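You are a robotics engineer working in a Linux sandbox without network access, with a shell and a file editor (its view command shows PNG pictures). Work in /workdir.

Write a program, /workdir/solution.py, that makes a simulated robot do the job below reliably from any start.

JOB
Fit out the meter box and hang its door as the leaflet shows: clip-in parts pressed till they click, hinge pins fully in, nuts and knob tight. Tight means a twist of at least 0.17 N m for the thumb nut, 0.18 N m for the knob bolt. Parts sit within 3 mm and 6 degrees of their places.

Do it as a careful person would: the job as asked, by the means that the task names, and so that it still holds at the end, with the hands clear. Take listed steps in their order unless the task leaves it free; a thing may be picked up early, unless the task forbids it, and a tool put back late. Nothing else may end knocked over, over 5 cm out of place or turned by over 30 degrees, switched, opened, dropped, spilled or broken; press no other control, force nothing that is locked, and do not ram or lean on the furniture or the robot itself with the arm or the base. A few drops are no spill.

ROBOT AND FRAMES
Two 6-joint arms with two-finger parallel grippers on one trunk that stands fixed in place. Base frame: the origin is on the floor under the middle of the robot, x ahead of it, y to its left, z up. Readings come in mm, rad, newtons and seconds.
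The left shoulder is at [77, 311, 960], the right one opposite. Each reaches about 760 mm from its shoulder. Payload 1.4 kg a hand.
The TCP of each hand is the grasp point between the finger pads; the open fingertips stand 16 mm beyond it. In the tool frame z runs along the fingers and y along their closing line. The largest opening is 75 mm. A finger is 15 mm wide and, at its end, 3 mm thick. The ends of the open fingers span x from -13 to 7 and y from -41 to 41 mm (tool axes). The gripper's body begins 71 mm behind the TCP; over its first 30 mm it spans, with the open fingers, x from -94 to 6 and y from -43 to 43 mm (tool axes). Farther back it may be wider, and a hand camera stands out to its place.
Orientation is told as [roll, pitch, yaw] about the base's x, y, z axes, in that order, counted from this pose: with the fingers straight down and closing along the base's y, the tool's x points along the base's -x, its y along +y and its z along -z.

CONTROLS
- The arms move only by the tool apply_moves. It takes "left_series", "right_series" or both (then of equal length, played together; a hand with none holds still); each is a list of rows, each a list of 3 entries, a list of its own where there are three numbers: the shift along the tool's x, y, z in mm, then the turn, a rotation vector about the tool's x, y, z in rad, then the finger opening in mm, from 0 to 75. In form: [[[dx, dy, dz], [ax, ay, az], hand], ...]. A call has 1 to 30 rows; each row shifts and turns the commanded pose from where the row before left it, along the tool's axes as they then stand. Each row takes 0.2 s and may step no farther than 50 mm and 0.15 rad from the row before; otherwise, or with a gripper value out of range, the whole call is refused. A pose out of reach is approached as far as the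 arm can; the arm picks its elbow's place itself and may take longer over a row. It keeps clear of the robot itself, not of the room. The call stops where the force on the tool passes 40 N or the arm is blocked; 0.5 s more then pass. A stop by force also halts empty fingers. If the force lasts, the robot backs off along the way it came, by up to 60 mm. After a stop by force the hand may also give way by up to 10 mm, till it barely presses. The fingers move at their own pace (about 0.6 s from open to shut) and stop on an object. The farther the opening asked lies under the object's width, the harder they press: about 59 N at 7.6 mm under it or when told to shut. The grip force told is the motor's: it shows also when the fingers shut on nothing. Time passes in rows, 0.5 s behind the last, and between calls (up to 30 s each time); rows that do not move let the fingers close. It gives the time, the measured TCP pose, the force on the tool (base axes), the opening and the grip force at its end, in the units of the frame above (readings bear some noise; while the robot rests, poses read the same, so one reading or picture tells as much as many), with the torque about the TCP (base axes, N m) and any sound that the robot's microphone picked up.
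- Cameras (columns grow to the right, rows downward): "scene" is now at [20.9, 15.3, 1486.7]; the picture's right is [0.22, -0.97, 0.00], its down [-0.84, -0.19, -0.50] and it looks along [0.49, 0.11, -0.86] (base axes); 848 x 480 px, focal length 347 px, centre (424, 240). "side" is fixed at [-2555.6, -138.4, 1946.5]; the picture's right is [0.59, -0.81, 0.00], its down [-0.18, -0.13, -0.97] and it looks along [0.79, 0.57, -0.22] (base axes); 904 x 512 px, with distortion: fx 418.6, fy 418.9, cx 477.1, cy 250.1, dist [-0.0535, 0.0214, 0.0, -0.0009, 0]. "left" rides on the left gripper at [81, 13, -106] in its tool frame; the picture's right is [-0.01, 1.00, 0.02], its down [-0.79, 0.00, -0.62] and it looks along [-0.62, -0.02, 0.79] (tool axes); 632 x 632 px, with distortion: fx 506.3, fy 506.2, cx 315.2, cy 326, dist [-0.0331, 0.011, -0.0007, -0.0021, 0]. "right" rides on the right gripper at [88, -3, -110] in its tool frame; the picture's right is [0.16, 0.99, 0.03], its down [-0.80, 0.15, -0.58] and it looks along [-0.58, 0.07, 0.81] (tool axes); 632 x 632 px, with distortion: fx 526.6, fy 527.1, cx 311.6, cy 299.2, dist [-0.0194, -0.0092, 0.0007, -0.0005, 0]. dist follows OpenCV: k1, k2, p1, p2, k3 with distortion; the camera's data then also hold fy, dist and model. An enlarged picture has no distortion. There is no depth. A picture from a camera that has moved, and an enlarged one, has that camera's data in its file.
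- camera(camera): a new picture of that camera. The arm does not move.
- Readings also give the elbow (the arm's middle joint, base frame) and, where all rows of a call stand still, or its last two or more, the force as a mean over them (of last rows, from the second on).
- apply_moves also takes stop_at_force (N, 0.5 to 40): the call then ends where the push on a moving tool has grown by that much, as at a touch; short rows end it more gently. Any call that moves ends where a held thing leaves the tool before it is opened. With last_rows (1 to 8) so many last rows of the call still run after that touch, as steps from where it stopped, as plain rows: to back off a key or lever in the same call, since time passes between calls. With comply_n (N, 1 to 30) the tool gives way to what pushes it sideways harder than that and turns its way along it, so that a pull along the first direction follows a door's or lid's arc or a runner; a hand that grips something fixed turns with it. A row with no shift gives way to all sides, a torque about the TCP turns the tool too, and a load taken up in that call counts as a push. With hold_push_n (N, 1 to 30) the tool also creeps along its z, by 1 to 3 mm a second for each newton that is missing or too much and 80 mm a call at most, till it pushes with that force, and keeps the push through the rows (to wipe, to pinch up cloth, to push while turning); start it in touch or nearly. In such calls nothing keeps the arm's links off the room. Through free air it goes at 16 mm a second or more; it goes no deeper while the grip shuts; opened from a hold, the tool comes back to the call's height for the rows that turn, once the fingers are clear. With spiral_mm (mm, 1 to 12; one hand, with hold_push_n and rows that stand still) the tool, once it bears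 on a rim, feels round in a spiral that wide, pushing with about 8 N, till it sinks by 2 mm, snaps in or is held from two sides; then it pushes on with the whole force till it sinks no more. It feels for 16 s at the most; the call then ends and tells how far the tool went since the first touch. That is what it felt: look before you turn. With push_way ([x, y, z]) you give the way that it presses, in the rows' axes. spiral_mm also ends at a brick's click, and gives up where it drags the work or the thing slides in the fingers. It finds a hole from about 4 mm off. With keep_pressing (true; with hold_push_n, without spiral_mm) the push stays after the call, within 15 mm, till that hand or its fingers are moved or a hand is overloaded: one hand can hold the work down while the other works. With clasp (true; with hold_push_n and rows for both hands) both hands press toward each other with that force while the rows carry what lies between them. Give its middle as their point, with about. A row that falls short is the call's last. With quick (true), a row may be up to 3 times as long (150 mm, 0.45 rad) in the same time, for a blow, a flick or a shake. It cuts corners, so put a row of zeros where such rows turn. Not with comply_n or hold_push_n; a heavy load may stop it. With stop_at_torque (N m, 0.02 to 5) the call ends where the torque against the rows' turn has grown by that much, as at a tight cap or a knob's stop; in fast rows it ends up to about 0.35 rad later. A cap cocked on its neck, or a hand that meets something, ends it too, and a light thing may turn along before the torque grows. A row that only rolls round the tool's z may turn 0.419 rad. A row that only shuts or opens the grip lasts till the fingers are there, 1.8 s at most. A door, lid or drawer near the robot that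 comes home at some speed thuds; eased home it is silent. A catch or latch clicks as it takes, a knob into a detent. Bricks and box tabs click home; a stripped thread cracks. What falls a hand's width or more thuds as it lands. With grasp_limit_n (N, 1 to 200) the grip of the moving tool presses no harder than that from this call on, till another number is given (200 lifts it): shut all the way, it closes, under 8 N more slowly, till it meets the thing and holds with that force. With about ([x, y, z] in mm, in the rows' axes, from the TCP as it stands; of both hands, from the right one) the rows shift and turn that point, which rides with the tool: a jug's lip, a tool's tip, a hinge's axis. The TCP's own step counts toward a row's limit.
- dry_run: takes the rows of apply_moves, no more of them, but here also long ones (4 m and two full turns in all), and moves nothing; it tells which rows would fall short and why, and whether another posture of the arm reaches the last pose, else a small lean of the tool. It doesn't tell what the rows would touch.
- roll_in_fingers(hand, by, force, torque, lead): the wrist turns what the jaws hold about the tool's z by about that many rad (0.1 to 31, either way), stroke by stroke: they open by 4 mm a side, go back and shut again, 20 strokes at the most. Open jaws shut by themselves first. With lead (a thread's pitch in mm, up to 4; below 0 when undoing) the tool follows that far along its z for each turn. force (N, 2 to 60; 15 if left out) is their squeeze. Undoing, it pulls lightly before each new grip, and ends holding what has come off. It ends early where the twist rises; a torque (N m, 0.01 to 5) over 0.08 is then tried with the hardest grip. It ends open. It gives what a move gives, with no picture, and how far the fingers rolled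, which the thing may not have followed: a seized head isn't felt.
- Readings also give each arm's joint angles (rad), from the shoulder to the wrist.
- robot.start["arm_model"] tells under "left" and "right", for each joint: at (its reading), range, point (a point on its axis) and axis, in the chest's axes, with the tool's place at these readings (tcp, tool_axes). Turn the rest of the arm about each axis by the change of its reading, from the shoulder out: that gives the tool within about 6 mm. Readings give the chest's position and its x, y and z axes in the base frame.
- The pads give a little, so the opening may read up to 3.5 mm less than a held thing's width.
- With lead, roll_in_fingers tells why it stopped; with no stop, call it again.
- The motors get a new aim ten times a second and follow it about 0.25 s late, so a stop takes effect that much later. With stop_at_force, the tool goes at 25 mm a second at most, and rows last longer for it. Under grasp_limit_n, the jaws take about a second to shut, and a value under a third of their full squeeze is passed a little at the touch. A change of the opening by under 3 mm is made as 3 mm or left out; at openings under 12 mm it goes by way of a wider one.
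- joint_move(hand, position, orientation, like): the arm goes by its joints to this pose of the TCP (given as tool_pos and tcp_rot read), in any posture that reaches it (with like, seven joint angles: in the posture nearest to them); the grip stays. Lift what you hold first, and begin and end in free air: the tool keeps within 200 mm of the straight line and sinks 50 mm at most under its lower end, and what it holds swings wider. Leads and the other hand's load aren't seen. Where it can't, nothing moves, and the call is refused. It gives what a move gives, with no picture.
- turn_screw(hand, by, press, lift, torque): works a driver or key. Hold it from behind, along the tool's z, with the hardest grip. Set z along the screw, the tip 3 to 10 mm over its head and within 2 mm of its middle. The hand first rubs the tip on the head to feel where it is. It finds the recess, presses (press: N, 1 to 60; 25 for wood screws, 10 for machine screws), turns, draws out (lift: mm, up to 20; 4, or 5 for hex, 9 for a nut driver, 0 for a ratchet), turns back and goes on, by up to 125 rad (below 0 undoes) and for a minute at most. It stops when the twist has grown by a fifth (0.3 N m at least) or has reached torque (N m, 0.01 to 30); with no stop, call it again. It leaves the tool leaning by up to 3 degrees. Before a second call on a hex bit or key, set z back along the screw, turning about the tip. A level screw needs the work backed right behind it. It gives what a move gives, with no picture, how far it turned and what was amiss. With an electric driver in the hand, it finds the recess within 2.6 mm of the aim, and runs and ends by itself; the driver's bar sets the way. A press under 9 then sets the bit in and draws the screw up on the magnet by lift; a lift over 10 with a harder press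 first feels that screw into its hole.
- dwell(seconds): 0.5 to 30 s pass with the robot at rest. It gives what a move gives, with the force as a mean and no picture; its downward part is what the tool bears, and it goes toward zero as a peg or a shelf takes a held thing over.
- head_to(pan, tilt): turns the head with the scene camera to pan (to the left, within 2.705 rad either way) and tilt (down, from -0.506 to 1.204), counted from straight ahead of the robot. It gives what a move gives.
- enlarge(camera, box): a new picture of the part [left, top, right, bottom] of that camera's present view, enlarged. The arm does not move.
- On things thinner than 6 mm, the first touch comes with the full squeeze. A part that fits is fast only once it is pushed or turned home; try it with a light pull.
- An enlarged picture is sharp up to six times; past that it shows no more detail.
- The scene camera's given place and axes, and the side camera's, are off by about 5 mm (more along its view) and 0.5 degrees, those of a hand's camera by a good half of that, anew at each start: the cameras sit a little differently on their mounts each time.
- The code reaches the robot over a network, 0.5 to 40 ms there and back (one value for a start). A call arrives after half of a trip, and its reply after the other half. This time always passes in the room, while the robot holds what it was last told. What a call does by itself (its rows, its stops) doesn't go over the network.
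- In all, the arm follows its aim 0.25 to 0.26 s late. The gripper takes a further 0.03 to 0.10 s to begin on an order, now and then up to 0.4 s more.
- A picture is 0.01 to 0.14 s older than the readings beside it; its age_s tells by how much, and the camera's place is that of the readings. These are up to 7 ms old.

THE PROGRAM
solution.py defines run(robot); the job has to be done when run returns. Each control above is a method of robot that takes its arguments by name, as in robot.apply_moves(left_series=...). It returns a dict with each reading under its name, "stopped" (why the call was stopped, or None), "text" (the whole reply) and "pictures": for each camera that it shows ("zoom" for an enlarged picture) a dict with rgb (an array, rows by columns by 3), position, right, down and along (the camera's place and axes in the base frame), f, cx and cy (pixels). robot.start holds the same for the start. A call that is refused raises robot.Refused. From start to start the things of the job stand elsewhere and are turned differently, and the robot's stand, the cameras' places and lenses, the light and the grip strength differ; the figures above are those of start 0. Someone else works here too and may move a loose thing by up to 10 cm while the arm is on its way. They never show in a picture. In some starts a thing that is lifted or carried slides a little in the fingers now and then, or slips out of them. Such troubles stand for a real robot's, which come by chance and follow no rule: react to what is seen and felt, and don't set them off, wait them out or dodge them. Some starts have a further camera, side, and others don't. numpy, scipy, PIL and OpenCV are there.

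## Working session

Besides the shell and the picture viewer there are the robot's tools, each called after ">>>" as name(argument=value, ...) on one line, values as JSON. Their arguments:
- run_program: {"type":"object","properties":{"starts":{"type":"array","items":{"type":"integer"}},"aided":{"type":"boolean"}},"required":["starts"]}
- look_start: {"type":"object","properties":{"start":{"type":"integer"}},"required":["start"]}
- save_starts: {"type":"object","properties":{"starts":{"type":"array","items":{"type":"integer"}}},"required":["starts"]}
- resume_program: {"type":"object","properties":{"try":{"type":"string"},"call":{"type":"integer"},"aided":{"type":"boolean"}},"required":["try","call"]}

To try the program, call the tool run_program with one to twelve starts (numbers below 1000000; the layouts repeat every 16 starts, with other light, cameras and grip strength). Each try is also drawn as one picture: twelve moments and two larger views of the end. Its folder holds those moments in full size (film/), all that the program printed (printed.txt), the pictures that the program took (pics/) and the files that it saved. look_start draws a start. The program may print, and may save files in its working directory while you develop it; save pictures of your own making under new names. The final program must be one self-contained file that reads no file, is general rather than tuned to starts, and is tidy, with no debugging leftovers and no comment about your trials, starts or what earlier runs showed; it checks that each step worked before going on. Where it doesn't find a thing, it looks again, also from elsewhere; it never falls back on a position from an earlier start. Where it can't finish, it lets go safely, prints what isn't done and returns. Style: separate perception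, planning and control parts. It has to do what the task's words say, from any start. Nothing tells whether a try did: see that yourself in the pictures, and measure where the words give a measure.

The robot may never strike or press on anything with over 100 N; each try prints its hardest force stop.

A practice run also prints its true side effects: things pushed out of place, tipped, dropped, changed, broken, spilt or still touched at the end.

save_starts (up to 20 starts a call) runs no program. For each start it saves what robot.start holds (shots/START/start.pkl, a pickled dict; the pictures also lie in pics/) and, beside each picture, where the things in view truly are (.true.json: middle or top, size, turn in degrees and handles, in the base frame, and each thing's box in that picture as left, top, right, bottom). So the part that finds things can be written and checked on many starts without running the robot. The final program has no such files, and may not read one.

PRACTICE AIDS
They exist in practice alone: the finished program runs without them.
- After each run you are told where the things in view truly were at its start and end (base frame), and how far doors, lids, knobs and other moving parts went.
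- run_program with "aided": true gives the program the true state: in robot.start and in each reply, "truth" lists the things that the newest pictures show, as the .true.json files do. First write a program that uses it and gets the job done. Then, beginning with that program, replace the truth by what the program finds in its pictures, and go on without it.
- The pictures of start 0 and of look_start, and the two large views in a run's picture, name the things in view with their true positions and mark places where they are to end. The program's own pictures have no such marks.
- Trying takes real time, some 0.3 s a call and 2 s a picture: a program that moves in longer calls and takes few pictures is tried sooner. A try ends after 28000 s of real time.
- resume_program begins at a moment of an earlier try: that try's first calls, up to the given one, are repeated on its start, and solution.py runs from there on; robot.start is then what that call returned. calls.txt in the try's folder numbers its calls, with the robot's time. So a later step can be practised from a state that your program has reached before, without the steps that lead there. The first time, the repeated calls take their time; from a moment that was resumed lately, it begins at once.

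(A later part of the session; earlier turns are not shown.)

```bash
cd /workdir && cat src/f_world.py
```

```text
# ======================================================================================
# Perception, part 4: the state of the bench.
# ======================================================================================

HEAD_PAN, HEAD_TILT, TILE = 0.08, 0.92, np.array([159, 90])
SURE, LIKELY, POSSIBLE = 0.2, 0.1, -0.03
KIT = ((DOOR, 1), (FUSE_BOARD, 1), (METER, 1), (WINDOW, 1), (KNOB, 1), (SWITCH, 1), (COVER, 1), (CARRIER, 3), (LINK, 1),
       (CABLE_GROMMET, 2), (EARTH_GROMMET, 1), (NUT, 2), (PIN, 2))


class Trouble(Exception):
    """Something was not found, or an action did not come out as it should."""


class Stuck(Trouble):
    """A part could not be lifted."""


class Part:
    """One part of the kit: where it is (None while that is not known) and the step that has fitted it, if any.

    It is `elusive` from a fall or a vain look on, till it is seen from close by. `trace` is where it was last known
    to be, `blanks` are the spots where it was then sought in vain, and `hunch` is the best doubtful guess at it.
    `balks` counts the times that no grasp would do for it.
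    """

    def __init__(self, kind):
        self.kind, self.failed_grasps, self.balks, self.elusive, self.blanks = kind, [], 0, False, []
        self.body = self.fitted = self.trace = self.hunch = None

    def lose(self):
        self.body, self.trace, self.hunch = None, self.trace if self.elusive else self.body, None

    def settle(self, body):
        self.body, self.elusive, self.blanks = body, False, []

    def doubt(self, body):
        """How much it speaks against a guess that it lies far from the trace, or at a blank."""
        far = ramp(norm((body.middle - self.trace.middle)[:2]), 130, 350) if self.trace else 0
        return 0.15 * far + 0.15 * sum(norm(body.middle - blank) < 20 for blank in self.blanks)


def jig_of(box):
    """The box, and the board and the pins' rack that it is joined to."""
    return [box, Body(BOARD, box.pose, box.scale), Body(RACK_SHAPE, box.pose, box.scale)]


def fit_jig(view, box, across, along, lean, turn):
    """Fits the jig to a view, given the doubts across and along the line of sight, in its lean and in its turn."""
    doubt = spread([across, across, along], 0, frame(Y, box.middle - view.eye)) + spread(0, [lean, lean, turn])
    return align([view], jig_of(box), doubt, limit=1200)


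def guess_box(view):
    """Where the box most likely stands in a view of the whole bench."""
    places = itertools.product(range(450, 771, 80), range(-240, 321, 80), range(-105, -74, 5))
    hits = [slide(view, Body(BOX, pose((x, y, 765), rot(Z * yaw * DEG)), 0.96), 14) for x, y, yaw in places]
    boxes = [box.at(shifted(box.pose, farther * unit(box.middle - view.eye)))
             for _, box in sorted(hits, key=lambda hit: -hit[0])[:6] for farther in (-50, -25, 0, 25, 50)]
    fit, box = max(((fit_jig(view, box, 5, 14, 0.01, 0.04), box) for box in boxes), key=lambda pair: pair[0].score)
    return box.at(fit.motion @ box.pose)


class World:
    """Keeps track of the box on its board and of the parts, by the head's and the hands' cameras."""

    def __init__(self, robot):
        self.robot, self.parts, self.home, self.greys = robot, [], None, {}
        start = robot.start
        self.calibration = Calibration({
            hand: inverse(pose_from_reading(start[hand + "_tool_pos"], start[hand + "_tcp_rot"]))
            @ camera_pose(start["pictures"][hand]) for hand in HANDS})

    @property
    def box(self):
        return self.calibration.box

    @property
    def jig(self):
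        return jig_of(self.box)

    def bodies(self, *without):
        return self.jig + [part.body for part in self.parts if part.body and part not in without]

    def relief(self, *without):
        return bench_relief(self.home, self.bodies(*without))

    def whole_view(self):
        return View(self.robot.camera(camera="scene")["pictures"]["scene"])

    def scene_view(self, points):
        """A sharp view from the head of the region round some points."""
        pixels = self.overview.project(points)
        low, high = np.clip([pixels.min(0) - 6, pixels.max(0) + 6], 0, self.overview.size)
        counts = np.maximum(np.ceil((high - low) / (TILE - 1)), 1).astype(int)
        first = np.clip((low + high - counts * (TILE - 1)) / 2, 0, None).astype(int)
        corners = [np.minimum(first + index * (TILE - 1), self.overview.size - TILE) for index in np.ndindex(*counts)]
        tiles = [self.robot.enlarge(camera="scene", box=[*c.tolist(), *(c + TILE).tolist()]) for c in corners]
        return View(stitch([tile["pictures"]["zoom"] for tile in tiles]), self.calibration.mount("scene"))

    def hand_view(self, arm):
        reply = self.robot.camera(camera=arm.hand)
        picture = reply["pictures"][arm.hand]
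        arm.listen(reply)
        arm.note_pose(camera_pose(picture) @ inverse(self.calibration.mounts[arm.hand]))
        view = View(picture, arm.tool @ self.calibration.mount(arm.hand))
        view.blockers = [Body(gripper_shape(round(arm.width)), arm.tool)] + ([arm.held] if arm.part else [])
        return view

    def find_box(self):
        """Turns the head to the bench and finds the box."""
        for pan, tilt in ((0, 0), (0.12, -0.05), (-0.12, 0.05)):
            self.robot.head_to(pan=HEAD_PAN + pan, tilt=HEAD_TILT + tilt)
            view = self.overview = self.whole_view()
            self.calibration.mounts["scene"] = view.pose
            box = self.calibration.box = guess_box(view)
            sharp = self.scene_view(self.jig[1].corners)
            box = box.at(fit_jig(sharp.reduced(2), box, 1.5, 5, 0.008, 0.004).motion @ box.pose)
            fit = fit_jig(sharp, box, 2, 2, 0.004, 0.004)
            if fit.score > 0.3:
                twist = pose_twist(fit.motion @ box.pose @ inverse(self.box.pose), fit.pivot)
                fit = Fit(twist, fit.pivot, fit.score, fit.information, fit.samples)
                return self.calibration.learn(self._among_jig("scene"), sharp, fit, spread(0.3, 0.001))
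        raise Trouble("the box was not found")

    def _among_jig(self, camera, arm=None):
        """A function that gives a camera's pose among the jig's bodies as they now stand, by the filter's state."""
        then = self.box

        def place():
            now, eye = self.box, (arm.tool if arm else np.eye(4)) @ self.calibration.mount(camera)
            return then.place(pose(now.local(eye[:3, 3]), now.pose[:3, :3].T @ eye[:3, :3]))

        return place

    def sight_fingers(self, arm, view):
        """Learns from the empty fingers' outline how the camera sits on the hand."""
        view = copy.copy(view)
        view.pose, view.blockers = self.calibration.mount(arm.hand), []
        return self.calibration.observe(lambda: self.calibration.mount(arm.hand), view,
                                        [Body(gripper_shape(round(arm.width, 1)), np.eye(4))], np.zeros(3),
                                        spread(0.3, 0.01), 0.35)

    def sight(self, arm, view, pivot, least=0.3):
        """Learns from the things in a hand's view where the hand is. Tells whether they were recognised."""
        self.calibration.wander(arm.hand, 30)
        camera = self._among_jig(arm.hand, arm)
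        view.move_to(camera())
        firm, loose = self._firm_and_loose()
        return self.calibration.observe(camera, view, firm, pivot, spread(0.15, 0.001), least, loose).score >= least

    def sight_part(self, arm, view, part):
        """Corrects a lying part's place, and the hand's height over it, from a view. Tells whether it was there."""
        body, near = part.body, [other for other in self.bodies(part) if other.distance(part.body.middle) < 200]
        turn = min(3.0 / body.radius, 0.1)
        doubt, least = spread([2.2, 2.2, 0.5], [0.25 * turn, 0.25 * turn, 0.8 * turn]), part.kind.least_score
        eye = view.pose
        fit = self.calibration.observe(self._among_jig(arm.hand, arm), view, [body], body.middle, doubt, least, near)
        if fit.score >= least:
            twist = pose_twist(view.pose @ inverse(eye) @ fit.motion, body.middle)
            twist = np.linalg.solve(fit.information + np.linalg.inv(doubt @ doubt.T), fit.information @ twist)
            part.body = body.at(twist_pose(twist, body.middle) @ body.pose)
        return fit.score >= least

    def sight_attitude(self, arm, view, part):
        """Corrects which way up a grommet or nut lies, since all ways look much alike. Tells whether it was right."""
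        rival = part.kind.rests is ROUND_RESTS and self.finder(view, arm.hand).rival(
            part.kind, part.body, self.bodies(part), self.relief(part))
        part.body = rival or part.body
        return not rival

    def sight_depth(self, view, part, axis=Z):
        """Corrects how deep a part sits in its seat. Tells whether it is seen there, or None if the seat is hidden."""
        doubt = spread([0.8, 0.8, 2.5], [0.005, 0.005, 0.22 if part.kind.round else 0.005], frame(X + Y, axis))
        fit = align([view], [part.body], doubt, None, self.bodies(part))
        if fit.samples < 25:
            return None
        if fit.score > part.kind.least_score:
            part.body = part.body.at(shifted(part.body.pose, axis * (fit.twist[:3] @ axis)))
        return fit.score > part.kind.least_score

    def sight_load(self, arm, view, doubt, margin):
        """Corrects how a part sits in the fingers: by about the doubt, or farther if that fits better by a margin.

        Tells whether the view, as far as it shows the part, agrees.
        """
        tool, held, least = arm.tool, arm.held, arm.part.kind.least_score
        view = copy.copy(view)
        view.blockers = view.blockers[:1]
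        lever = {PIN: 400, CABLE_GROMMET: 60, EARTH_GROMMET: 60}.get(arm.part.kind, min(held.radius, 22))

        def fit_within(shift):
            across = spread([shift, min(shift, 0.6), 0.15 * shift ** 2], 0, frame(tool[:3, 1], held.middle - view.eye))
            pivoting = min(shift / lever, 0.12)
            turn = spread(0, np.minimum(pivoting * np.array([0.5, 1, 0.5]), [0.012, 1, 0.012]), tool)
            return align([view], [held], across + turn, apply(tool, PAD_MIDDLE), self.bodies(), 200)

        near, far = fit_within(doubt), fit_within(4.0)
        fit = near if near.score > max(least, far.score - margin) else far
        if fit.score > least and near.samples > 40:
            place = inverse(tool) @ fit.motion @ held.pose
            aside = apply(place, arm.pinched)[1]
            arm.load = held.at(shifted(place, (np.clip(aside, -1, 1) - aside) * Y))
        return fit.score > least or near.samples <= 40

    def take_stock(self):
        """Fixes the box's place as known and finds all the parts."""
        self.calibration.settle("box", "scene")
        box = self.home = self.box
        self.overview.pose = self.calibration.mount("scene")
        self.parts = [Part(kind) for kind, count in KIT for _ in range(count)]
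        racked = [part for part in self.parts if part.kind in (KNOB, PIN)]
        for part, place in zip(racked, (KNOB_IN_RACK, *PINS_IN_RACK)):
            part.body = Body(part.kind.shape, box.place(place), box.scale)
        self.survey()

    def move_jig(self, motion):
        """Notes that the board has slid, with all that is on it."""
        self.calibration.box = self.box.at(motion @ self.box.pose)
        for part in self.parts:
            part.body = part.body and part.body.at(motion @ part.body.pose)

    def track_jig(self, doubt=3.0):
        """Finds from the head how far the board has slid, unless a large part that has fallen hides the box."""
        def found(share):
            firm, loose = self._firm_and_loose()
            level = spread([share, min(share, 15), 0], [0, 0, share / 250])
            fit = (align_widely(view, firm, level, self.box.middle, loose) if share > 5
                   else align([view], firm, level, self.box.middle, loose, limit=1200))
            if fit.score > 0.3:
                self.move_jig(twist_pose(fit.twist * [1, 1, 0, 0, 0, 1], fit.pivot))
            return fit.score > 0.3

        before = self.box.pose
        for motion in self._slides():
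            self.move_jig(motion)
            view = self.scene_view(self.jig[1].corners if doubt > 5 else self.box.corners)
            if found(doubt) and (doubt <= 5 or found(2.0)):
                return
            self.move_jig(before @ inverse(self.box.pose))
            doubt = 8.0
        if all(part.body for part in self.parts if part.kind.large):
            raise Trouble("the box is not seen where it should be")

    def _slides(self):
        """Guesses at how the board has slid: not at all, or else as each large outline on it fits best."""
        yield np.eye(4)
        view = self.whole_view()
        view.pose = self.overview.pose
        for body in self._firm_and_loose()[0]:
            if body.radius > 100:
                turns = [turned(body.pose, yaw * DEG * Z, body.middle) for yaw in range(-16, 17)]
                _, hit = max((slide(view, body.at(turn), 40) for turn in turns), key=lambda hit: hit[0])
                yield hit.pose @ inverse(body.pose)

    def _firm_and_loose(self):
        return (self.jig + [part.body for part in self.parts if part.body and part.fitted],
                [part.body for part in self.parts if part.body and not part.fitted])

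    def finder(self, view, camera):
        return Finder(view, self.box, self.home, self.greys[camera])

    def note_grey(self, view, camera):
        """Notes, from a view of the empty box, how steel looks to a camera."""
        pixels = view.project(self.box.world(np.random.default_rng(0).uniform(BOX.low, BOX.high, (400, 3))))
        seen = view.shows(pixels)
        for body in view.blockers:
            seen &= ~body.hides(view.at_height(pixels, self.box.pose[2, 3]), view.eye)
        if camera not in self.greys and seen.sum() > 100:
            self.greys[camera] = np.median(view.rgb[tuple(pixels[seen, ::-1].astype(int).T)], axis=0)

    def survey(self):
        """Looks over the whole bench for the parts whose place is not known, or that have left it."""
        area = rectangle(2 * BENCH_HALF, (BENCH_FRONT - 10, BOARD_Y[1] + 70), BOARD_TOP)
        view = self.scene_view(np.vstack([self.box.world(area), self.home.world(area)]))
        self.note_grey(view, "scene")
        finder, earlier = self.finder(view, "scene"), collections.defaultdict(list)
        for part in self.parts:
            if part.body and not part.fitted:
                guess = finder.recheck(part.kind, part.body, self.bodies(part))
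                part.body = guess.body
                if guess.score < part.kind.least_score + SURE:
                    part.lose()
                    earlier[part.kind].append(guess)
        for margin in (SURE, POSSIBLE):
            self.find_missing(finder, margin, earlier)

    def find_missing(self, finder, margin=LIKELY, earlier=None):
        """Takes the guesses for missing parts whose score lies by a margin over the least one."""
        for kind in dict.fromkeys(part.kind for part in self.parts if not part.body):
            missing = [part for part in self.parts if part.kind is kind and not part.body]
            small = [part for part in self.parts if not (part.fitted or part.kind.large)]
            ground = self.relief() if any(part.elusive for part in missing) else self.relief(*small)
            guesses = finder.find(kind, missing, self.bodies(), ground, earlier[kind] if earlier else ())
            for part, guess in zip(sorted(missing, key=lambda part: part.elusive), guesses):
                if guess.score > kind.least_score + (max(margin, LIKELY) if part.elusive else margin):
                    part.body = guess.body
                elif guess.score > (part.hunch.score if part.hunch else 0.1):
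                    part.hunch = guess
```

```bash
cd /workdir && cat src/e_recognise.py
```

```text
# ======================================================================================
# Perception, part 2: finding the loose parts by colour and outline.
# ======================================================================================

SMALL = 62.0
DARK, PALE = ("black", "grey", "iron", "hole", "ink"), ("white", "ivory", "steel")
LOOK_ALIKE = {"black": DARK, "grey": (*DARK, "steel"), "white": PALE, "steel": PALE}


def ramp(value, none, full):
    return np.clip((value - none) / (full - none), 0, 1)


def surroundings(values):
    """The median over a wide area round each pixel, for values between -3 and 3."""
    levels = np.clip(128 + 40 * values[::4, ::4], 0, 255).astype(np.uint8)
    return (cv2.resize(cv2.medianBlur(levels, 31), values.shape[::-1]).astype(np.float32) - 128) / 40


def colour_maps(view, grey):
    """For each of the kit's colours, how well each pixel has it; `grey` is how steel looks."""
    red, green, blue = cv2.split(np.log((view.rgb + np.float32(8)) / (grey + 8).astype(np.float32)))
    redness, yellowness, light = red - green, green - blue, green - surroundings(green)
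    tint, golden = np.hypot(redness, yellowness), yellowness - np.maximum(surroundings(yellowness), 0.25)
    glint = ramp(light, 0.25, 0.5) * ramp(green, 0.5, 0.7) * ramp(yellowness, 0.1, 0.2)
    maps = {"black": ramp(light, -0.25, -0.55) * ramp(tint, 0.28, 0.14),
            "grey": ramp(tint, 0.24, 0.13) * ramp(light, 0.4, 0.1),
            "white": ramp(tint, 0.2, 0.11) * ramp(green, -0.5, 0.2),
            "steel": ramp(tint, 0.2, 0.11) * ramp(green, -1.0, -0.3),
            "green": ramp(redness, -0.15, -0.35),
            "yellow": ramp(golden, 0.25, 0.5) * ramp(green, -0.6, 0.0),
            "brass": np.maximum(ramp(golden, 0.1, 0.3) * ramp(redness, -0.15, 0.0), glint),
            "brown": ramp(redness, 0.15, 0.28) * ramp(green, -0.25, -0.5)}
    return {**maps, "ivory": maps["white"], "iron": maps["black"]}


def silhouette(view, bodies):
    mask = np.zeros(view.size[::-1], np.uint8)
    for _, corners in layers(bodies):
        paint(mask, view.project(corners), 1)
    return mask


Guess = collections.namedtuple("Guess", "score body leaning doubt")


def best_first(guesses):
    return sorted(guesses, key=lambda guess: -guess.score)


class Finder:
    """Looks for parts in one view; `home` is where the box first stood on the bench."""

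    def __init__(self, view, box, home, grey):
        self.view, self.box, self.home, self.ground = view, box, home, None
        self.coarse, self.coarser = view.reduced(2), view.reduced(6)
        self.colours = colour_maps(self.coarse, grey)

    def find(self, kind, parts, known, ground, earlier=()):
        """The best guesses, new or earlier ones, for some missing parts of a kind that lie on a relief."""
        self.ground, count = ground, len(parts)
        fallen = [self._settled(part.trace, -Z) for part in parts if part.trace]
        fallen = [body for body in fallen if self.view.shows(self.view.project(body.middle))]
        spots = [*(body.world(kind.shape.centroid) for body in fallen), *self._spots(kind, 2 * count + 7, known)]
        guesses = self._refined_guesses(kind, spots, fallen, 12 + 9 * count, known)
        if kind is PIN:
            guesses += self._by_colour(kind.colour)._refined_guesses(kind, spots, fallen, 8, known)
        found = []
        for guess in best_first(guess._replace(score=guess.score - min(part.doubt(guess.body) for part in parts))
                                for guess in [*guesses, *earlier]):
            if len(found) < count and self._covered(guess.body, [other.body for other in found]) < 0.3:
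                found.append(guess)
        return found

    def rival(self, kind, body, known, ground):
        """Another way for a round part to lie at its spot, if there is one that fits the view plainly better."""
        self.ground = ground
        guesses = best_first(self._refined_guesses(kind, [body.world(kind.shape.centroid)], [body], 12, known))
        alike = [guess.score for guess in guesses if guess.body.pose[:3, 2] @ body.pose[:3, 2] > 0.85]
        return guesses[0].body if guesses[0].score > max([kind.least_score, *alike]) + 0.08 else None

    def _by_colour(self, colour):
        """A finder that sees only the outlines of one colour, and so is not misled by the glints on a shiny part."""
        twin = copy.copy(self)
        twin.view = twin.coarse = self.coarse.showing(cv2.merge([100 + 150 * self.colours[colour]] * 3))
        twin.view.blockers = self.view.blockers
        return twin

    def _refined_guesses(self, kind, spots, fallen, count, known):
        guesses = best_first(guess for spot in spots for guess in self._guesses(kind, spot))[:count]
        guesses = [guess for guess in guesses if guess.score > 0.35 * guesses[0].score]
        return [self.refine(kind, guess, known) for guess in guesses + [Guess(0, body, True, 0.04) for body in fallen]]

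    def refine(self, kind, guess, known):
        """Fits a guess to the sharp picture, keeping it on the ground."""
        body = guess.body
        turn = min(2.5 / body.radius, 0.14)
        lean = max(turn, 0.1 * (not kind.large)) if guess.leaning else 0.004
        near = [other for other in known if other.distance(body.middle) < body.radius + 40]
        stages = [(self.view, share * spread([1.5, 1.5, 0.5], [lean, lean, turn]), 40) for share in (1.0, 0.3)]
        if kind.large and guess.leaning:
            shares = (self.coarser, 1.0), (self.coarser, 0.6), (self.coarse, 0.4), (self.coarse, 0.3), (self.view, 0.15)
            stages[:1] = [(view, share * spread(9, [0.12, 0.12, 0.07]), 200) for view, share in shares]
        for view, doubt, tries in stages:
            fit = align([view], [body], doubt, None, near, tries)
            body = self._settled(body.at(fit.motion @ body.pose), body.middle - self.view.eye)
        score = fit.score * self._size_credit(body) * self._colour_share(kind, body, near)
        return guess._replace(score=score - guess.doubt - 0.12 * self._topples(body), body=body)

    def recheck(self, kind, body, known):
        """The guess that a part is still where it was; this is taken as sure if it would be hidden there."""
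        turn = min(1.5 / body.radius, 0.08)
        doubt = spread([2.0, 2.0, 0.5], 0) + spread(0, [turn, turn, 0.25 if kind.round else turn], body.pose)
        fit = align([self.view], [body], doubt, None, known, 60)
        score = fit.score * (0.8 + 0.3 * self._colour_share(kind, body.at(fit.motion @ body.pose)))
        spun = body.at(body.pose @ pose(rotation=rot(Z * (fit.twist[3:] @ body.pose[:3, 2]) * kind.round)))
        return Guess(1.0 if fit.samples < 25 else score * ramp(norm(fit.twist[:3]), 12, 4), spun, False, 0)

    def _bench_mask(self, beyond):
        """Which pixels of the coarse view show the board or the bench, up to some way beyond the board's back."""
        pixels = np.moveaxis(np.indices(self.coarser.size[::-1])[::-1], 0, -1)
        points = self.coarser.at_height(pixels.reshape(-1, 2), self.box.world((0, 0, BOARD_TOP))[2])
        mask = np.zeros(len(points), bool)
        board, bench = (self.box, BOARD_X[1] + 15, BOARD_Y[0] - 15), (self.home, BENCH_HALF, BENCH_FRONT - 10)
        for body, half, front in (board, bench):
            x, y, _ = body.local(points).T
            mask |= (np.abs(x) < half) & (y > front) & (y < BOARD_Y[1] + beyond)
        for body in self.view.blockers:
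            mask &= ~body.hides(points, self.view.eye)
        return cv2.resize(mask.reshape(pixels.shape[:2]).astype(np.float32), self.coarse.size.tolist())

    def _spots(self, kind, count, known):
        """Points just over the ground with much of the kind's colour that no known thing accounts for."""
        view, free = self.coarse, self._bench_mask(60 * kind.large)
        alike = LOOK_ALIKE.get(kind.colour, (kind.colour,))
        for item, corners in layers([body for body in known if body.radius > SMALL], True):
            if item.colour != "wood":
                paint(free, view.project(corners), 0.3 * (item.colour not in alike))
        free *= 1 - cv2.dilate(silhouette(view, [body for body in known if body.radius <= SMALL]), None)
        middle = view.at_height(view.size * [0.5, 0.4], self.box.pose[2, 3])
        size = max(np.sort(kind.shape.high - kind.shape.low)[1] * self.box.scale * view.pixels_per_mm(middle), 10)
        amount = self.colours[kind.colour] * free
        around = cv2.blur(amount, (int(3 * size),) * 2) * (1.5 if kind is PIN else 0.6)
        amount = cv2.blur(cv2.blur(amount, (int(size),) * 2), (7, 7)) - around
        enough = max(0.04, 0.2 * amount.max())
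        for _ in range(count):
            _, most, _, site = cv2.minMaxLoc(amount)
            if most > enough:
                ray = view.at_height(np.array(site, float), self.ground.bench + np.arange(110, 5, -2.0)[:, None])
                yield ray[np.argmax(ray[:, 2] < np.maximum(self.ground.height(ray, -6), self.ground.bench) + 9)]
                cv2.circle(amount, site, int(0.7 * size), 0.0, -1)

    def _guesses(self, kind, spot):
        """The likeliest few ways in which a part might lie at a spot."""
        view, radius = self.coarser if kind.large else self.coarse, kind.shape.radius * self.box.scale

        def attempt(middle, rotation, reach, leaning, doubt):
            place = pose(middle - rotation @ kind.shape.centroid * self.box.scale, rotation)
            body = Body(kind.shape, place, self.box.scale)
            score, body = slide(view, body, math.ceil(reach * view.pixels_per_mm(spot)))
            return Guess(score * self._size_credit(body) - doubt / 2, body, leaning, doubt)

        guesses = best_first(attempt(spot, rotation, 5 + 0.3 * radius, leaning, doubt)
                             for rotation, leaning, doubt in self._attitudes(kind, spot, radius))
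        best = [guess for guess in guesses if not guess.doubt][:5]
        best += [guess for guess in guesses if guess.doubt and not guess.leaning][:4]
        for guess in [guess for guess in guesses if guess.leaning][:3]:
            for turn in itertools.product((0.25, 0.25, 0.12), (X, -X, Y, -Y, Z, -Z)):
                rotation = rot(turn[0] * turn[1] * (0.2 if kind.large else 1)) @ guess.body.pose[:3, :3]
                middle = guess.body.world(kind.shape.centroid)
                guess = best_first([guess, attempt(middle, rotation, 3, True, guess.doubt)])[0]
            best.append(guess)
        return [guess._replace(score=guess.score * self._colour_share(kind, guess.body)) for guess in best]

    def _attitudes(self, kind, spot, radius):
        """Each way of lying flat, and of leaning where the ground has a step, with how unlikely it is."""
        ring = circle(1.0, 0.0, sides=48)
        heights = self.ground.height(spot + (radius + 12) * ring)
        axis = cross(unit((heights - heights.mean()) @ ring), Z)
        leans = (0.0, *kind.leans) if np.ptp(heights) > 5 else (0.0,)
        steps = 2 * round(min(max(0.9 * radius, 18), 72) / 2)
        for lean, (rank, rest) in itertools.product(leans, enumerate(kind.rests)):
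            folds = len(kind.alike) if abs(rest[2, 2]) > 0.9 else 1
            doubt = 0.04 * (lean != 0) + 0.06 * (rest is ROUND_RESTS[-1] if kind.round else rank > 1)
            count = 1 if folds >= 12 else max(math.ceil(steps / folds), 5)
            for turn in np.linspace(0, 2 * math.pi / folds, count, endpoint=False):
                yield rot(lean * axis) @ rot(turn * Z) @ rest, lean != 0, doubt

    def _settled(self, body, ray):
        """The body moved along a ray to the lowest place where it is not sunk in the ground."""
        points = body.world(body.shape.points[thin_out(len(body.shape.points), 300)])
        shifts = np.arange(body.corners[:, 2].min() - self.ground.bench, -110, -0.5)[:, None] * ray / -ray[2]
        moved = points + shifts[:, None]
        sunk = (self.ground.height(moved, -2) - moved[..., 2]).max(1)
        first = np.argmax(sunk < 0.5)
        return body.at(shifted(body.pose, shifts[first] + np.clip(sunk[first], 0, 0.5) * ray / ray[2]))

    def _topples(self, body):
        """From 0, where the body's middle lies over what bears it, to 1, where it lies well outside."""
        points = body.world(body.shape.points)
        gaps = points[:, 2] - self.ground.height(points, 2)
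        feet = cv2.convexHull(points[gaps < max(gaps.min(), 0) + 2, :2].astype(np.float32))
        return float(ramp(-cv2.pointPolygonTest(feet, body.world(body.shape.centroid)[:2].tolist(), True), 1, 3))

    def _size_credit(self, body):
        """Favours a guess that accounts for more of the picture."""
        _, width, length = np.sort(body.shape.high - body.shape.low) * body.scale * self.view.pixels_per_mm(body.middle)
        return min(self.view.area(body) / (width * length), 1.0) ** 0.3

    def _patch(self, body):
        """The window of the coarse view round a body, and its corner."""
        pixels = self.coarse.project(body.corners)
        low = np.clip(pixels.min(0) - 6, 0, self.coarse.size - 2).astype(int)
        high = np.clip(pixels.max(0) + 7, low + 1, self.coarse.size).astype(int)
        return (slice(low[1], high[1]), slice(low[0], high[0])), low

    def _colour_share(self, kind, body, others=()):
        """How well the colours bear a guess out: right ones inside, others round it, shade in holes, no second part."""
        window, corner = self._patch(body)
        names, light = ["outside", "any", "hole", *self.colours], self.coarse.rgb[window][..., 1] + 8.0
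        labels = np.zeros(light.shape, np.uint8)
        for item, corners in layers([body], True):
            if isinstance(item, Piece) or body.pose[:3, :3] @ item.normal @ (self.view.eye - corners[0]) > 0:
                label = names.index(item.colour if item.colour in names else "any")
                paint(labels, self.coarse.project(corners) - corner, label)
        right = sum(self.colours[names[k]][window][labels == k].sum() for k in np.unique(labels) if k > 2)
        ring = (cv2.dilate(labels, None, iterations=4) > 0) & (cv2.dilate(labels, None) == 0)
        spill = self.colours[kind.colour][window][ring].sum() / max(ring.sum(), 1)
        glare = light[labels == 2].mean() / light[labels > 0].mean() if kind.round and (labels == 2).any() else 0
        taken = self._covered(body, [other for other in others if other.radius <= SMALL])
        return float(ramp(right / max((labels > 2).sum(), 1), 0, 0.65) * (1 - 0.7 * spill) * ramp(taken, 0.7, 0.25)
                     * (1 - 0.4 * ramp(glare, 0.98, 1.12)))

    def _covered(self, body, others):
        if not others:
            return 0.0
        own = silhouette(self.coarse, [body])
        return np.count_nonzero(own & silhouette(self.coarse, others)) / max(np.count_nonzero(own), 1)
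```

```bash
cd /workdir && cat src/c_models.py | sed -n 1,239p | grep -nE "NUT|ROUND_RESTS|class Kind|def |BRASS|brass|BENCH|BOARD_" ; sed -n '/^class Kind/,/^$/p' src/c_models.py; grep -n "def bench_relief" -A22 src/*.py; cat tools/state.py; cat exp/dev3.py
```

```text
9:BENCH_TOP, BOARD_TOP, FLOOR, RAIL_TOP, RIM = -25.8, -11.7, 2.3, 7.8, 59.9
10:BOARD_X, BOARD_Y, BENCH_HALF, BENCH_FRONT = (-459.6, 459.6), (-195.2, 154.4), 575.0, -231.0
14:RACK = np.array([-381.8, -141.35, BOARD_TOP])
22:def box_items():
34:def board_items():
35:    items = [block(BOARD_X, BOARD_Y, (BENCH_TOP, BOARD_TOP), "wood")]
38:            items.append(block(side * np.array(x), y, (BOARD_TOP, 7), "iron", weight=0))
42:def rack_items():
52:def fuse_board_items():
63:def door_items():
77:def meter_items():
81:            *(Mark(circle(3.0, 18.2, (x, -31.3), 12), "brass") for x in (-15, -5, 5, 15))]
84:def grommet_items(radius, colour):
91:def nut_items():
92:    return [drum(7.0, (0, 6.0), "brass"), drum(11.6, (6.0, 16.0), "brass", sides=12),
96:def carrier_items():
101:def link_items():
102:    return [block(44, 15.8, (0, 8.2), "black", bevel=1.0), block(39.8, 11.2, (8.2, 19.1), "brass", bevel=0.5),
106:def switch_items():
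111:def pin_items():
116:def window_items():
120:def knob_items():
127:ROUND_RESTS = UP + ON_X + DOWN + [rot(Y * 47 * DEG)]
130:def bench_relief(home, bodies):
132:    void = home.world(rectangle(3000, (BENCH_FRONT - 800, BENCH_FRONT - 45), BENCH_TOP))
136:class Kind:
144:    def __init__(self, name, items, colour, rests, folds, holds, weight=0.2, leans=(0.3, 0.6, 0.9)):
157:def sides(across, width, length, z, at=(0, 0)):
162:def ends(width, length, breadth):
167:CABLE_GROMMET = Kind("cable grommet", grommet_items(13.0, "black"), "black", ROUND_RESTS, 24,
169:EARTH_GROMMET = Kind("earth grommet", grommet_items(10.6, "green"), "green", ROUND_RESTS, 24,
174:NUT = Kind("thumb nut", nut_items(), "brass", ROUND_RESTS, 12, [sides(X, 22.5, 9, (6, 16)), ends(16, 11, 11)])
178:LINK = Kind("neutral link", link_items(), "brass", UP + ON_Y + DOWN, 2,
206:def finger_rings(opening, side):
212:def gripper_shape(opening):
224:def gripper_balls(opening, camera=(90, 0, -118)):
class Kind:
    """A sort of part.

src/c_models.py:130:def bench_relief(home, bodies):
src/c_models.py-131-    """The relief of some bodies on the bench; `home` is the box as it first stood there."""
src/c_models.py-132-    void = home.world(rectangle(3000, (BENCH_FRONT - 800, BENCH_FRONT - 45), BENCH_TOP))
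src/c_models.py-133-    return Relief(void[0, 2], void, bodies)
src/c_models.py-134-
src/c_models.py-135-
src/c_models.py-136-class Kind:
src/c_models.py-137-    """A sort of part.
src/c_models.py-138-
src/c_models.py-139-    `colour` tells it from the bench, `rests` are the ways it can lie, `folds` counts the turns about z that
src/c_models.py-140-    leave it alike, `holds` are the pairs of faces to take it by, `weight` is in newtons, and `leans` are the
src/c_models.py-141-    angles by which it may tilt at a step in the ground.
src/c_models.py-142-    """
src/c_models.py-143-
src/c_models.py-144-    def __init__(self, name, items, colour, rests, folds, holds, weight=0.2, leans=(0.3, 0.6, 0.9)):
src/c_models.py-145-        self.name, self.colour, self.rests, self.holds = name, colour, rests, holds
src/c_models.py-146-        self.weight, self.leans = weight, leans
src/c_models.py-147-        self.round, self.large = folds >= 8, Shape(items, 0).radius > 100
src/c_models.py-148-        self.shape = Shape(items, 3.0 if self.large else 1.5)
src/c_models.py-149-        self.least_score = 0.3 if self.large else {"steel": 0.2, "grey": 0.23}.get(colour, 0.3)
src/c_models.py-150-        self.stands = rests[:2] if len(rests) > 1 and abs(rests[1][2, 2]) < 0.1 else rests[:1]
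src/c_models.py-151-        self.alike = np.array([pose(rotation=rot(Z * 2 * math.pi * k / folds)) for k in range(folds)])
src/c_models.py-152-
"""from state import *; h=load(run,n): a checkpoint, offline"""
import glob,sys
exec(compile(''.join(open(f).read() for f in sorted(glob.glob('/workdir/src/*.py')))+open('/workdir/exp/dev3.py').read(),'solution.py','exec'))
from sheet import sheet
import json
def log(*a): pass
def drawn(*a,**k): pass
class R0: start={'clock':0}; Refused=Exception
def load(run,n): return restore(R0,run,n)
def pic(run,n):
    f=glob.glob(f'/workdir/runs/{run}/pics/{n:03d}_*.png')[0]; p=json.load(open(f[:-3]+'json')); p['rgb']=cv2.imread(f)[:,:,::-1].copy(); return p
import functools
@functools.lru_cache(None)
def picmap(run):
    c=[int(l.split()[0]) for l in open(f'/workdir/runs/{run}/calls.txt') if l.split()[-1] in('camera','enlarge')]
    f=sorted((x for x in glob.glob(f'/workdir/runs/{run}/pics/*.png') if not os.path.basename(x).startswith('000_')),key=lambda x:int(os.path.basename(x).split('_')[0]))
    assert len(c)>=len(f),(len(c),len(f))
    return dict(zip(c[len(c)-len(f):],f))
def pic(run,n):
    f=picmap(run)[n]; p=json.load(open(f[:-3]+'json')); p['rgb']=cv2.imread(f)[:,:,::-1].copy(); p['name']=f.split('_')[-1][:-4]; return p


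import pickle, time, os, traceback
np.set_printoptions(precision=2,suppress=True,linewidth=200)
class Spy:
    def __init__(s,r): s.r=r; s.start=r.start; s.Refused=r.Refused; s.n=0; s.truth=[]; s.last=r.start; s.t0=time.time()
    def __getattr__(s,name):
        f=getattr(s.r,name)
        def g(**kw):
            s.n+=1; o=f(**kw)
            if o.get('truth'): s.truth=o['truth']; pickle.dump((s.n,s.truth),open('truth.pkl','ab'))
            if name in('camera','joint_move') and 'heard' in o['text']: log('NOTE',name,re.findall('heard.*',o['text']))
            if 'left_tool_pos' in o:
                s.last=o
                if name=='apply_moves' and note().strip(): log('NOTE',note())
            return o
        return g
SPY=[None]
def stamp(): return f'[{SPY[0].n} {SPY[0].last["clock"]:.0f}s]'
def log(*a): print(stamp(),*a,file=open('log.txt','a'))
def say(*a): print(stamp(),*a,flush=True); log(*a)
def note(): return ' | '.join(l for l in SPY[0].last['text'].split('\n') if not l.startswith(('clock','left','right','chest','head','stops so far')))
def tr(name): return [(t['centre'],t['yaw'],t['tilt']) for t in SPY[0].truth if t['name']==name]
def drawn(v,bs,name,others=(),zoom=1):
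    im=cv2.resize(v.rgb,None,fx=zoom,fy=zoom,interpolation=cv2.INTER_CUBIC)
    if bs:
        e=EdgeSet(v,bs,others,np.zeros(3),3000)
        for u in (e.pixels+.5)*zoom-.5: cv2.circle(im,tuple((u*16).astype(int)),6,(255,0,255),-1,cv2.LINE_AA,4)
    os.makedirs('dbg',exist_ok=True); cv2.imwrite(f'dbg/{SPY[0].n:04d}_{name.replace(" ","_")}.jpg',im[:,:,::-1],[1,85])
_align=align
LAST=[None,None]
def align(*a,**k):
    LAST[:]=_align(*a,**k),LAST[0]; return LAST[0]
def fs(): f=LAST[0]; return f'{f.score:.2f} n{f.samples} {f.twist[:3].round(1)} {(f.twist[3:]/DEG).round(1)}'
def hook(cls,name,after=None,before=None):
    f=getattr(cls,name)
    def g(s,*a,**k):
        if before: before(s,*a,**k)
        r=f(s,*a,**k)
        if after: after(s,r,*a,**k)
        return r
    setattr(cls,name,g)
def off(arm,place,world):
    d=arm.held.pose@inverse(place); R=world.box.pose[:3,:3]; t=pose_twist(d,place[:3,3]); return f'{(t[:3]@R).round(1)} {(t[3:]@R/DEG).round(1)}'
def lean(T): return f'{math.acos(np.clip(-T[2,2],-1,1))/DEG:.0f}'
hook(World,'sight',lambda s,r,arm,view,*a,**k: log('   sight',fs()))
hook(World,'sight_part',lambda s,r,arm,view,part,*a,**k:(log('   part',part.kind.name,fs()),drawn(view,[part.body],'part_'+part.kind.name)))
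hook(World,'sight_depth',lambda s,r,view,part,*a,**k:(log('   depth',part.kind.name,r,fs()),drawn(view,[part.body],'depth_'+part.kind.name,s.bodies(part))))
def _load(s,r,arm,view,*a,**k):
    log('   load',fs(),'w',arm.width,f'near {LAST[1].score:.2f}'); v=copy.copy(view); v.blockers=v.blockers[:1]; drawn(v,[arm.held]+s.jig[:1]+[p.body for p in s.parts if p.fitted and p.body],'load_'+arm.part.kind.name)
hook(World,'sight_load',_load)
Part.elusive=False; Part.balks=0; Part.blanks=[]
hook(World,'sight_attitude',lambda s,r,arm,view,part:r or (say('ATTITUDE',part.kind.name,part.body.pose[:3,2].round(1),[t[2] for t in tr(part.kind.name) if norm(t[0]-part.body.middle)<25]),drawn(view,[part.body],'att_'+part.kind.name)))
hook(Handler,'nudge',lambda s,r,part:say('NUDGED',part.kind.name,part.body.middle.round(),tr(part.kind.name)),lambda s,part:say('NUDGE',part.body.middle.round(),tr(part.kind.name)))
SV=[None]
hook(World,'scene_view',lambda s,r,*a:SV.__setitem__(0,r))
hook(Fitter,'play',lambda s,r,*a:log('  play',round(r,1)))
hook(World,'track_jig',lambda s,r,*a,**k:log('   jig',fs(),s.calibration['box']))
FD=[None]
hook(World,'finder',lambda s,r,*a:FD.__setitem__(0,r))
hook(World,'survey',lambda s,r,*a:(log('survey missing',[p.kind.name for p in s.parts if not p.body]),drawn(FD[0].view.reduced(2),[p.body for p in s.parts if p.body and not p.fitted],'survey')))
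hook(Finder,'recheck',lambda s,r,kind,body,*a:r.score<kind.least_score+.25 and log('   recheck',kind.name,body.middle.round(),round(r.score,2),fs()))
hook(Finder,'find',lambda s,r,kind,*a:log('   find',kind.name,[(round(float(g.score),2),g.body.middle.round()) for g in r]))
hook(Arm,'home_in',lambda s,r,goal,*a,**k:log('   home',(s.tool-goal)[:3,3].round(1)))
ARC=[0]
hook(Arm,'arc',lambda s,r,t,a,ang,*x:ARC.__setitem__(0,ang))
hook(Arm,'follow',lambda s,r,p:(ARC[0]<0 and log(f'   twist {s.twist:.2f} by {ARC[0]/DEG:.0f}',s.width,lean(s.tool),(s.posture.lead/DEG).round(1)),ARC.__setitem__(0,0)))
hook(Fitter,'misfit',lambda s,r,*a:log('  misfit',round(r[0],1),r[1][:2].round(1)))
hook(Arm,'glide',lambda s,r,goal,*a,**k: a and norm(a[0])>5 and log('   push',round(norm(a[0])),(s.tool-goal)[:3,3].round(1),SPY[0].last[s.hand+'_wrist_force']))
hook(Handler,'pick',lambda s,r,part,grasp,*a:say('NO ROOM',part.kind.name) if not r else log('pick',part.kind.name,grasp.hand,f'{grasp.width:.1f} reads {r.width} lean',lean(r.tool),'grip',SPY[0].last[r.hand+'_grip_force'],'tip',apply(inverse(r.load.pose),(0,0,FINGERTIP)).round(1),'plan',apply(grasp.tool,(0,0,FINGERTIP)).round(1)))
hook(Handler,'check',lambda s,r,arm,place,*a,**k:log('  off',off(arm,place,s.world),'lean',lean(arm.tool)))
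def _ti(s,t): say('TROUBLE',str(t)[:100]); log(str(t)[100:],''.join([f'{x.name}:{x.lineno} ' for x in traceback.extract_stack()[-12:-1] if x.name!='g']))
Trouble.__init__=_ti
hook(Fitter,'carry_out',lambda s,r,st:checkpoint(s,st.kind.name))
hook(Fitter,'draw_near',lambda s,r:checkpoint(s,'pulled'),lambda s:checkpoint(s,'bearings'))
hook(Fitter,'clear_up',lambda s,r:(checkpoint(s,'end'),say('home off',s.world.home.local(s.world.box.pose[:3,3])[:2].round(),round((yaw_of(s.world.box.pose)-yaw_of(s.world.home.pose))/DEG,1),f'{time.time()-SPY[0].t0:.0f}s real {time.process_time():.0f}s cpu')))
def _loud(f):
    def g(*a):
        try: return f(*a)
        except Trouble: raise
        except Exception as e: say('CRASH',repr(e)[:100]); log(traceback.format_exc()); raise
    return g
_persist=Fitter.persist
Fitter.persist=lambda s,f,*a:_persist(s,_loud(f),*a)
Fitter.recover=_loud(Fitter.recover); Fitter.get_bearings=_loud(Fitter.get_bearings)
hook(Fitter,'recover',None,lambda s:checkpoint(s,'',True))
_run=run
def run(robot): SPY[0]=Spy(robot); _run(SPY[0])
class Pk(pickle.Pickler):
    def persistent_id(s,o):
        if isinstance(o,Spy): return 'SPY'
        if isinstance(o,(Kind,Shape,type)):
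            for k,v in globals().items():
                if v is o: return k
                if isinstance(v,Kind) and v.shape is o: return k+'.shape'
class Un(pickle.Unpickler):
    def persistent_load(s,k): return SPY[0] if k=='SPY' else eval(k)
def checkpoint(h,tag='',quiet=False):
    with open(f'state{SPY[0].n}.pkl','wb') as f: Pk(f).dump(h.__dict__)
    log('SAVED' if quiet else 'CHECKPOINT',tag,f'{time.time()-SPY[0].t0:.0f}s real {time.process_time():.0f}s cpu')
def restore(robot,run,n):
    SPY[0]=Spy(robot); h=Fitter.__new__(Fitter); h.__dict__.update(Un(open(f'/workdir/runs/{run}/state{n}.pkl','rb')).load()); SPY[0].n=n; return h

_drive=drive
def drive(paths):
    _drive(paths)
    if len(paths)==2:
        import sys; L=sys._getframe(1).f_locals
        if 'forces' in L:
            R=L['box'].pose[:3,:3]; mv=[(apply(a.tool,L['contact'])-apply(f,L['contact']))@R for a,f in zip(L['arms'],L['firsts'])]
            log('   shove',L['lengths'].round(),(L['way']@R)[0].round(2),'F',L['forces'].round(1),'st',(L['steers']@R)[:,0].round(1),'mv',*np.round(mv),'f',*[(-np.array(SPY[0].last[h+'_wrist_force'])@R).round() for h in HANDS],tr('case door')[:1])
```

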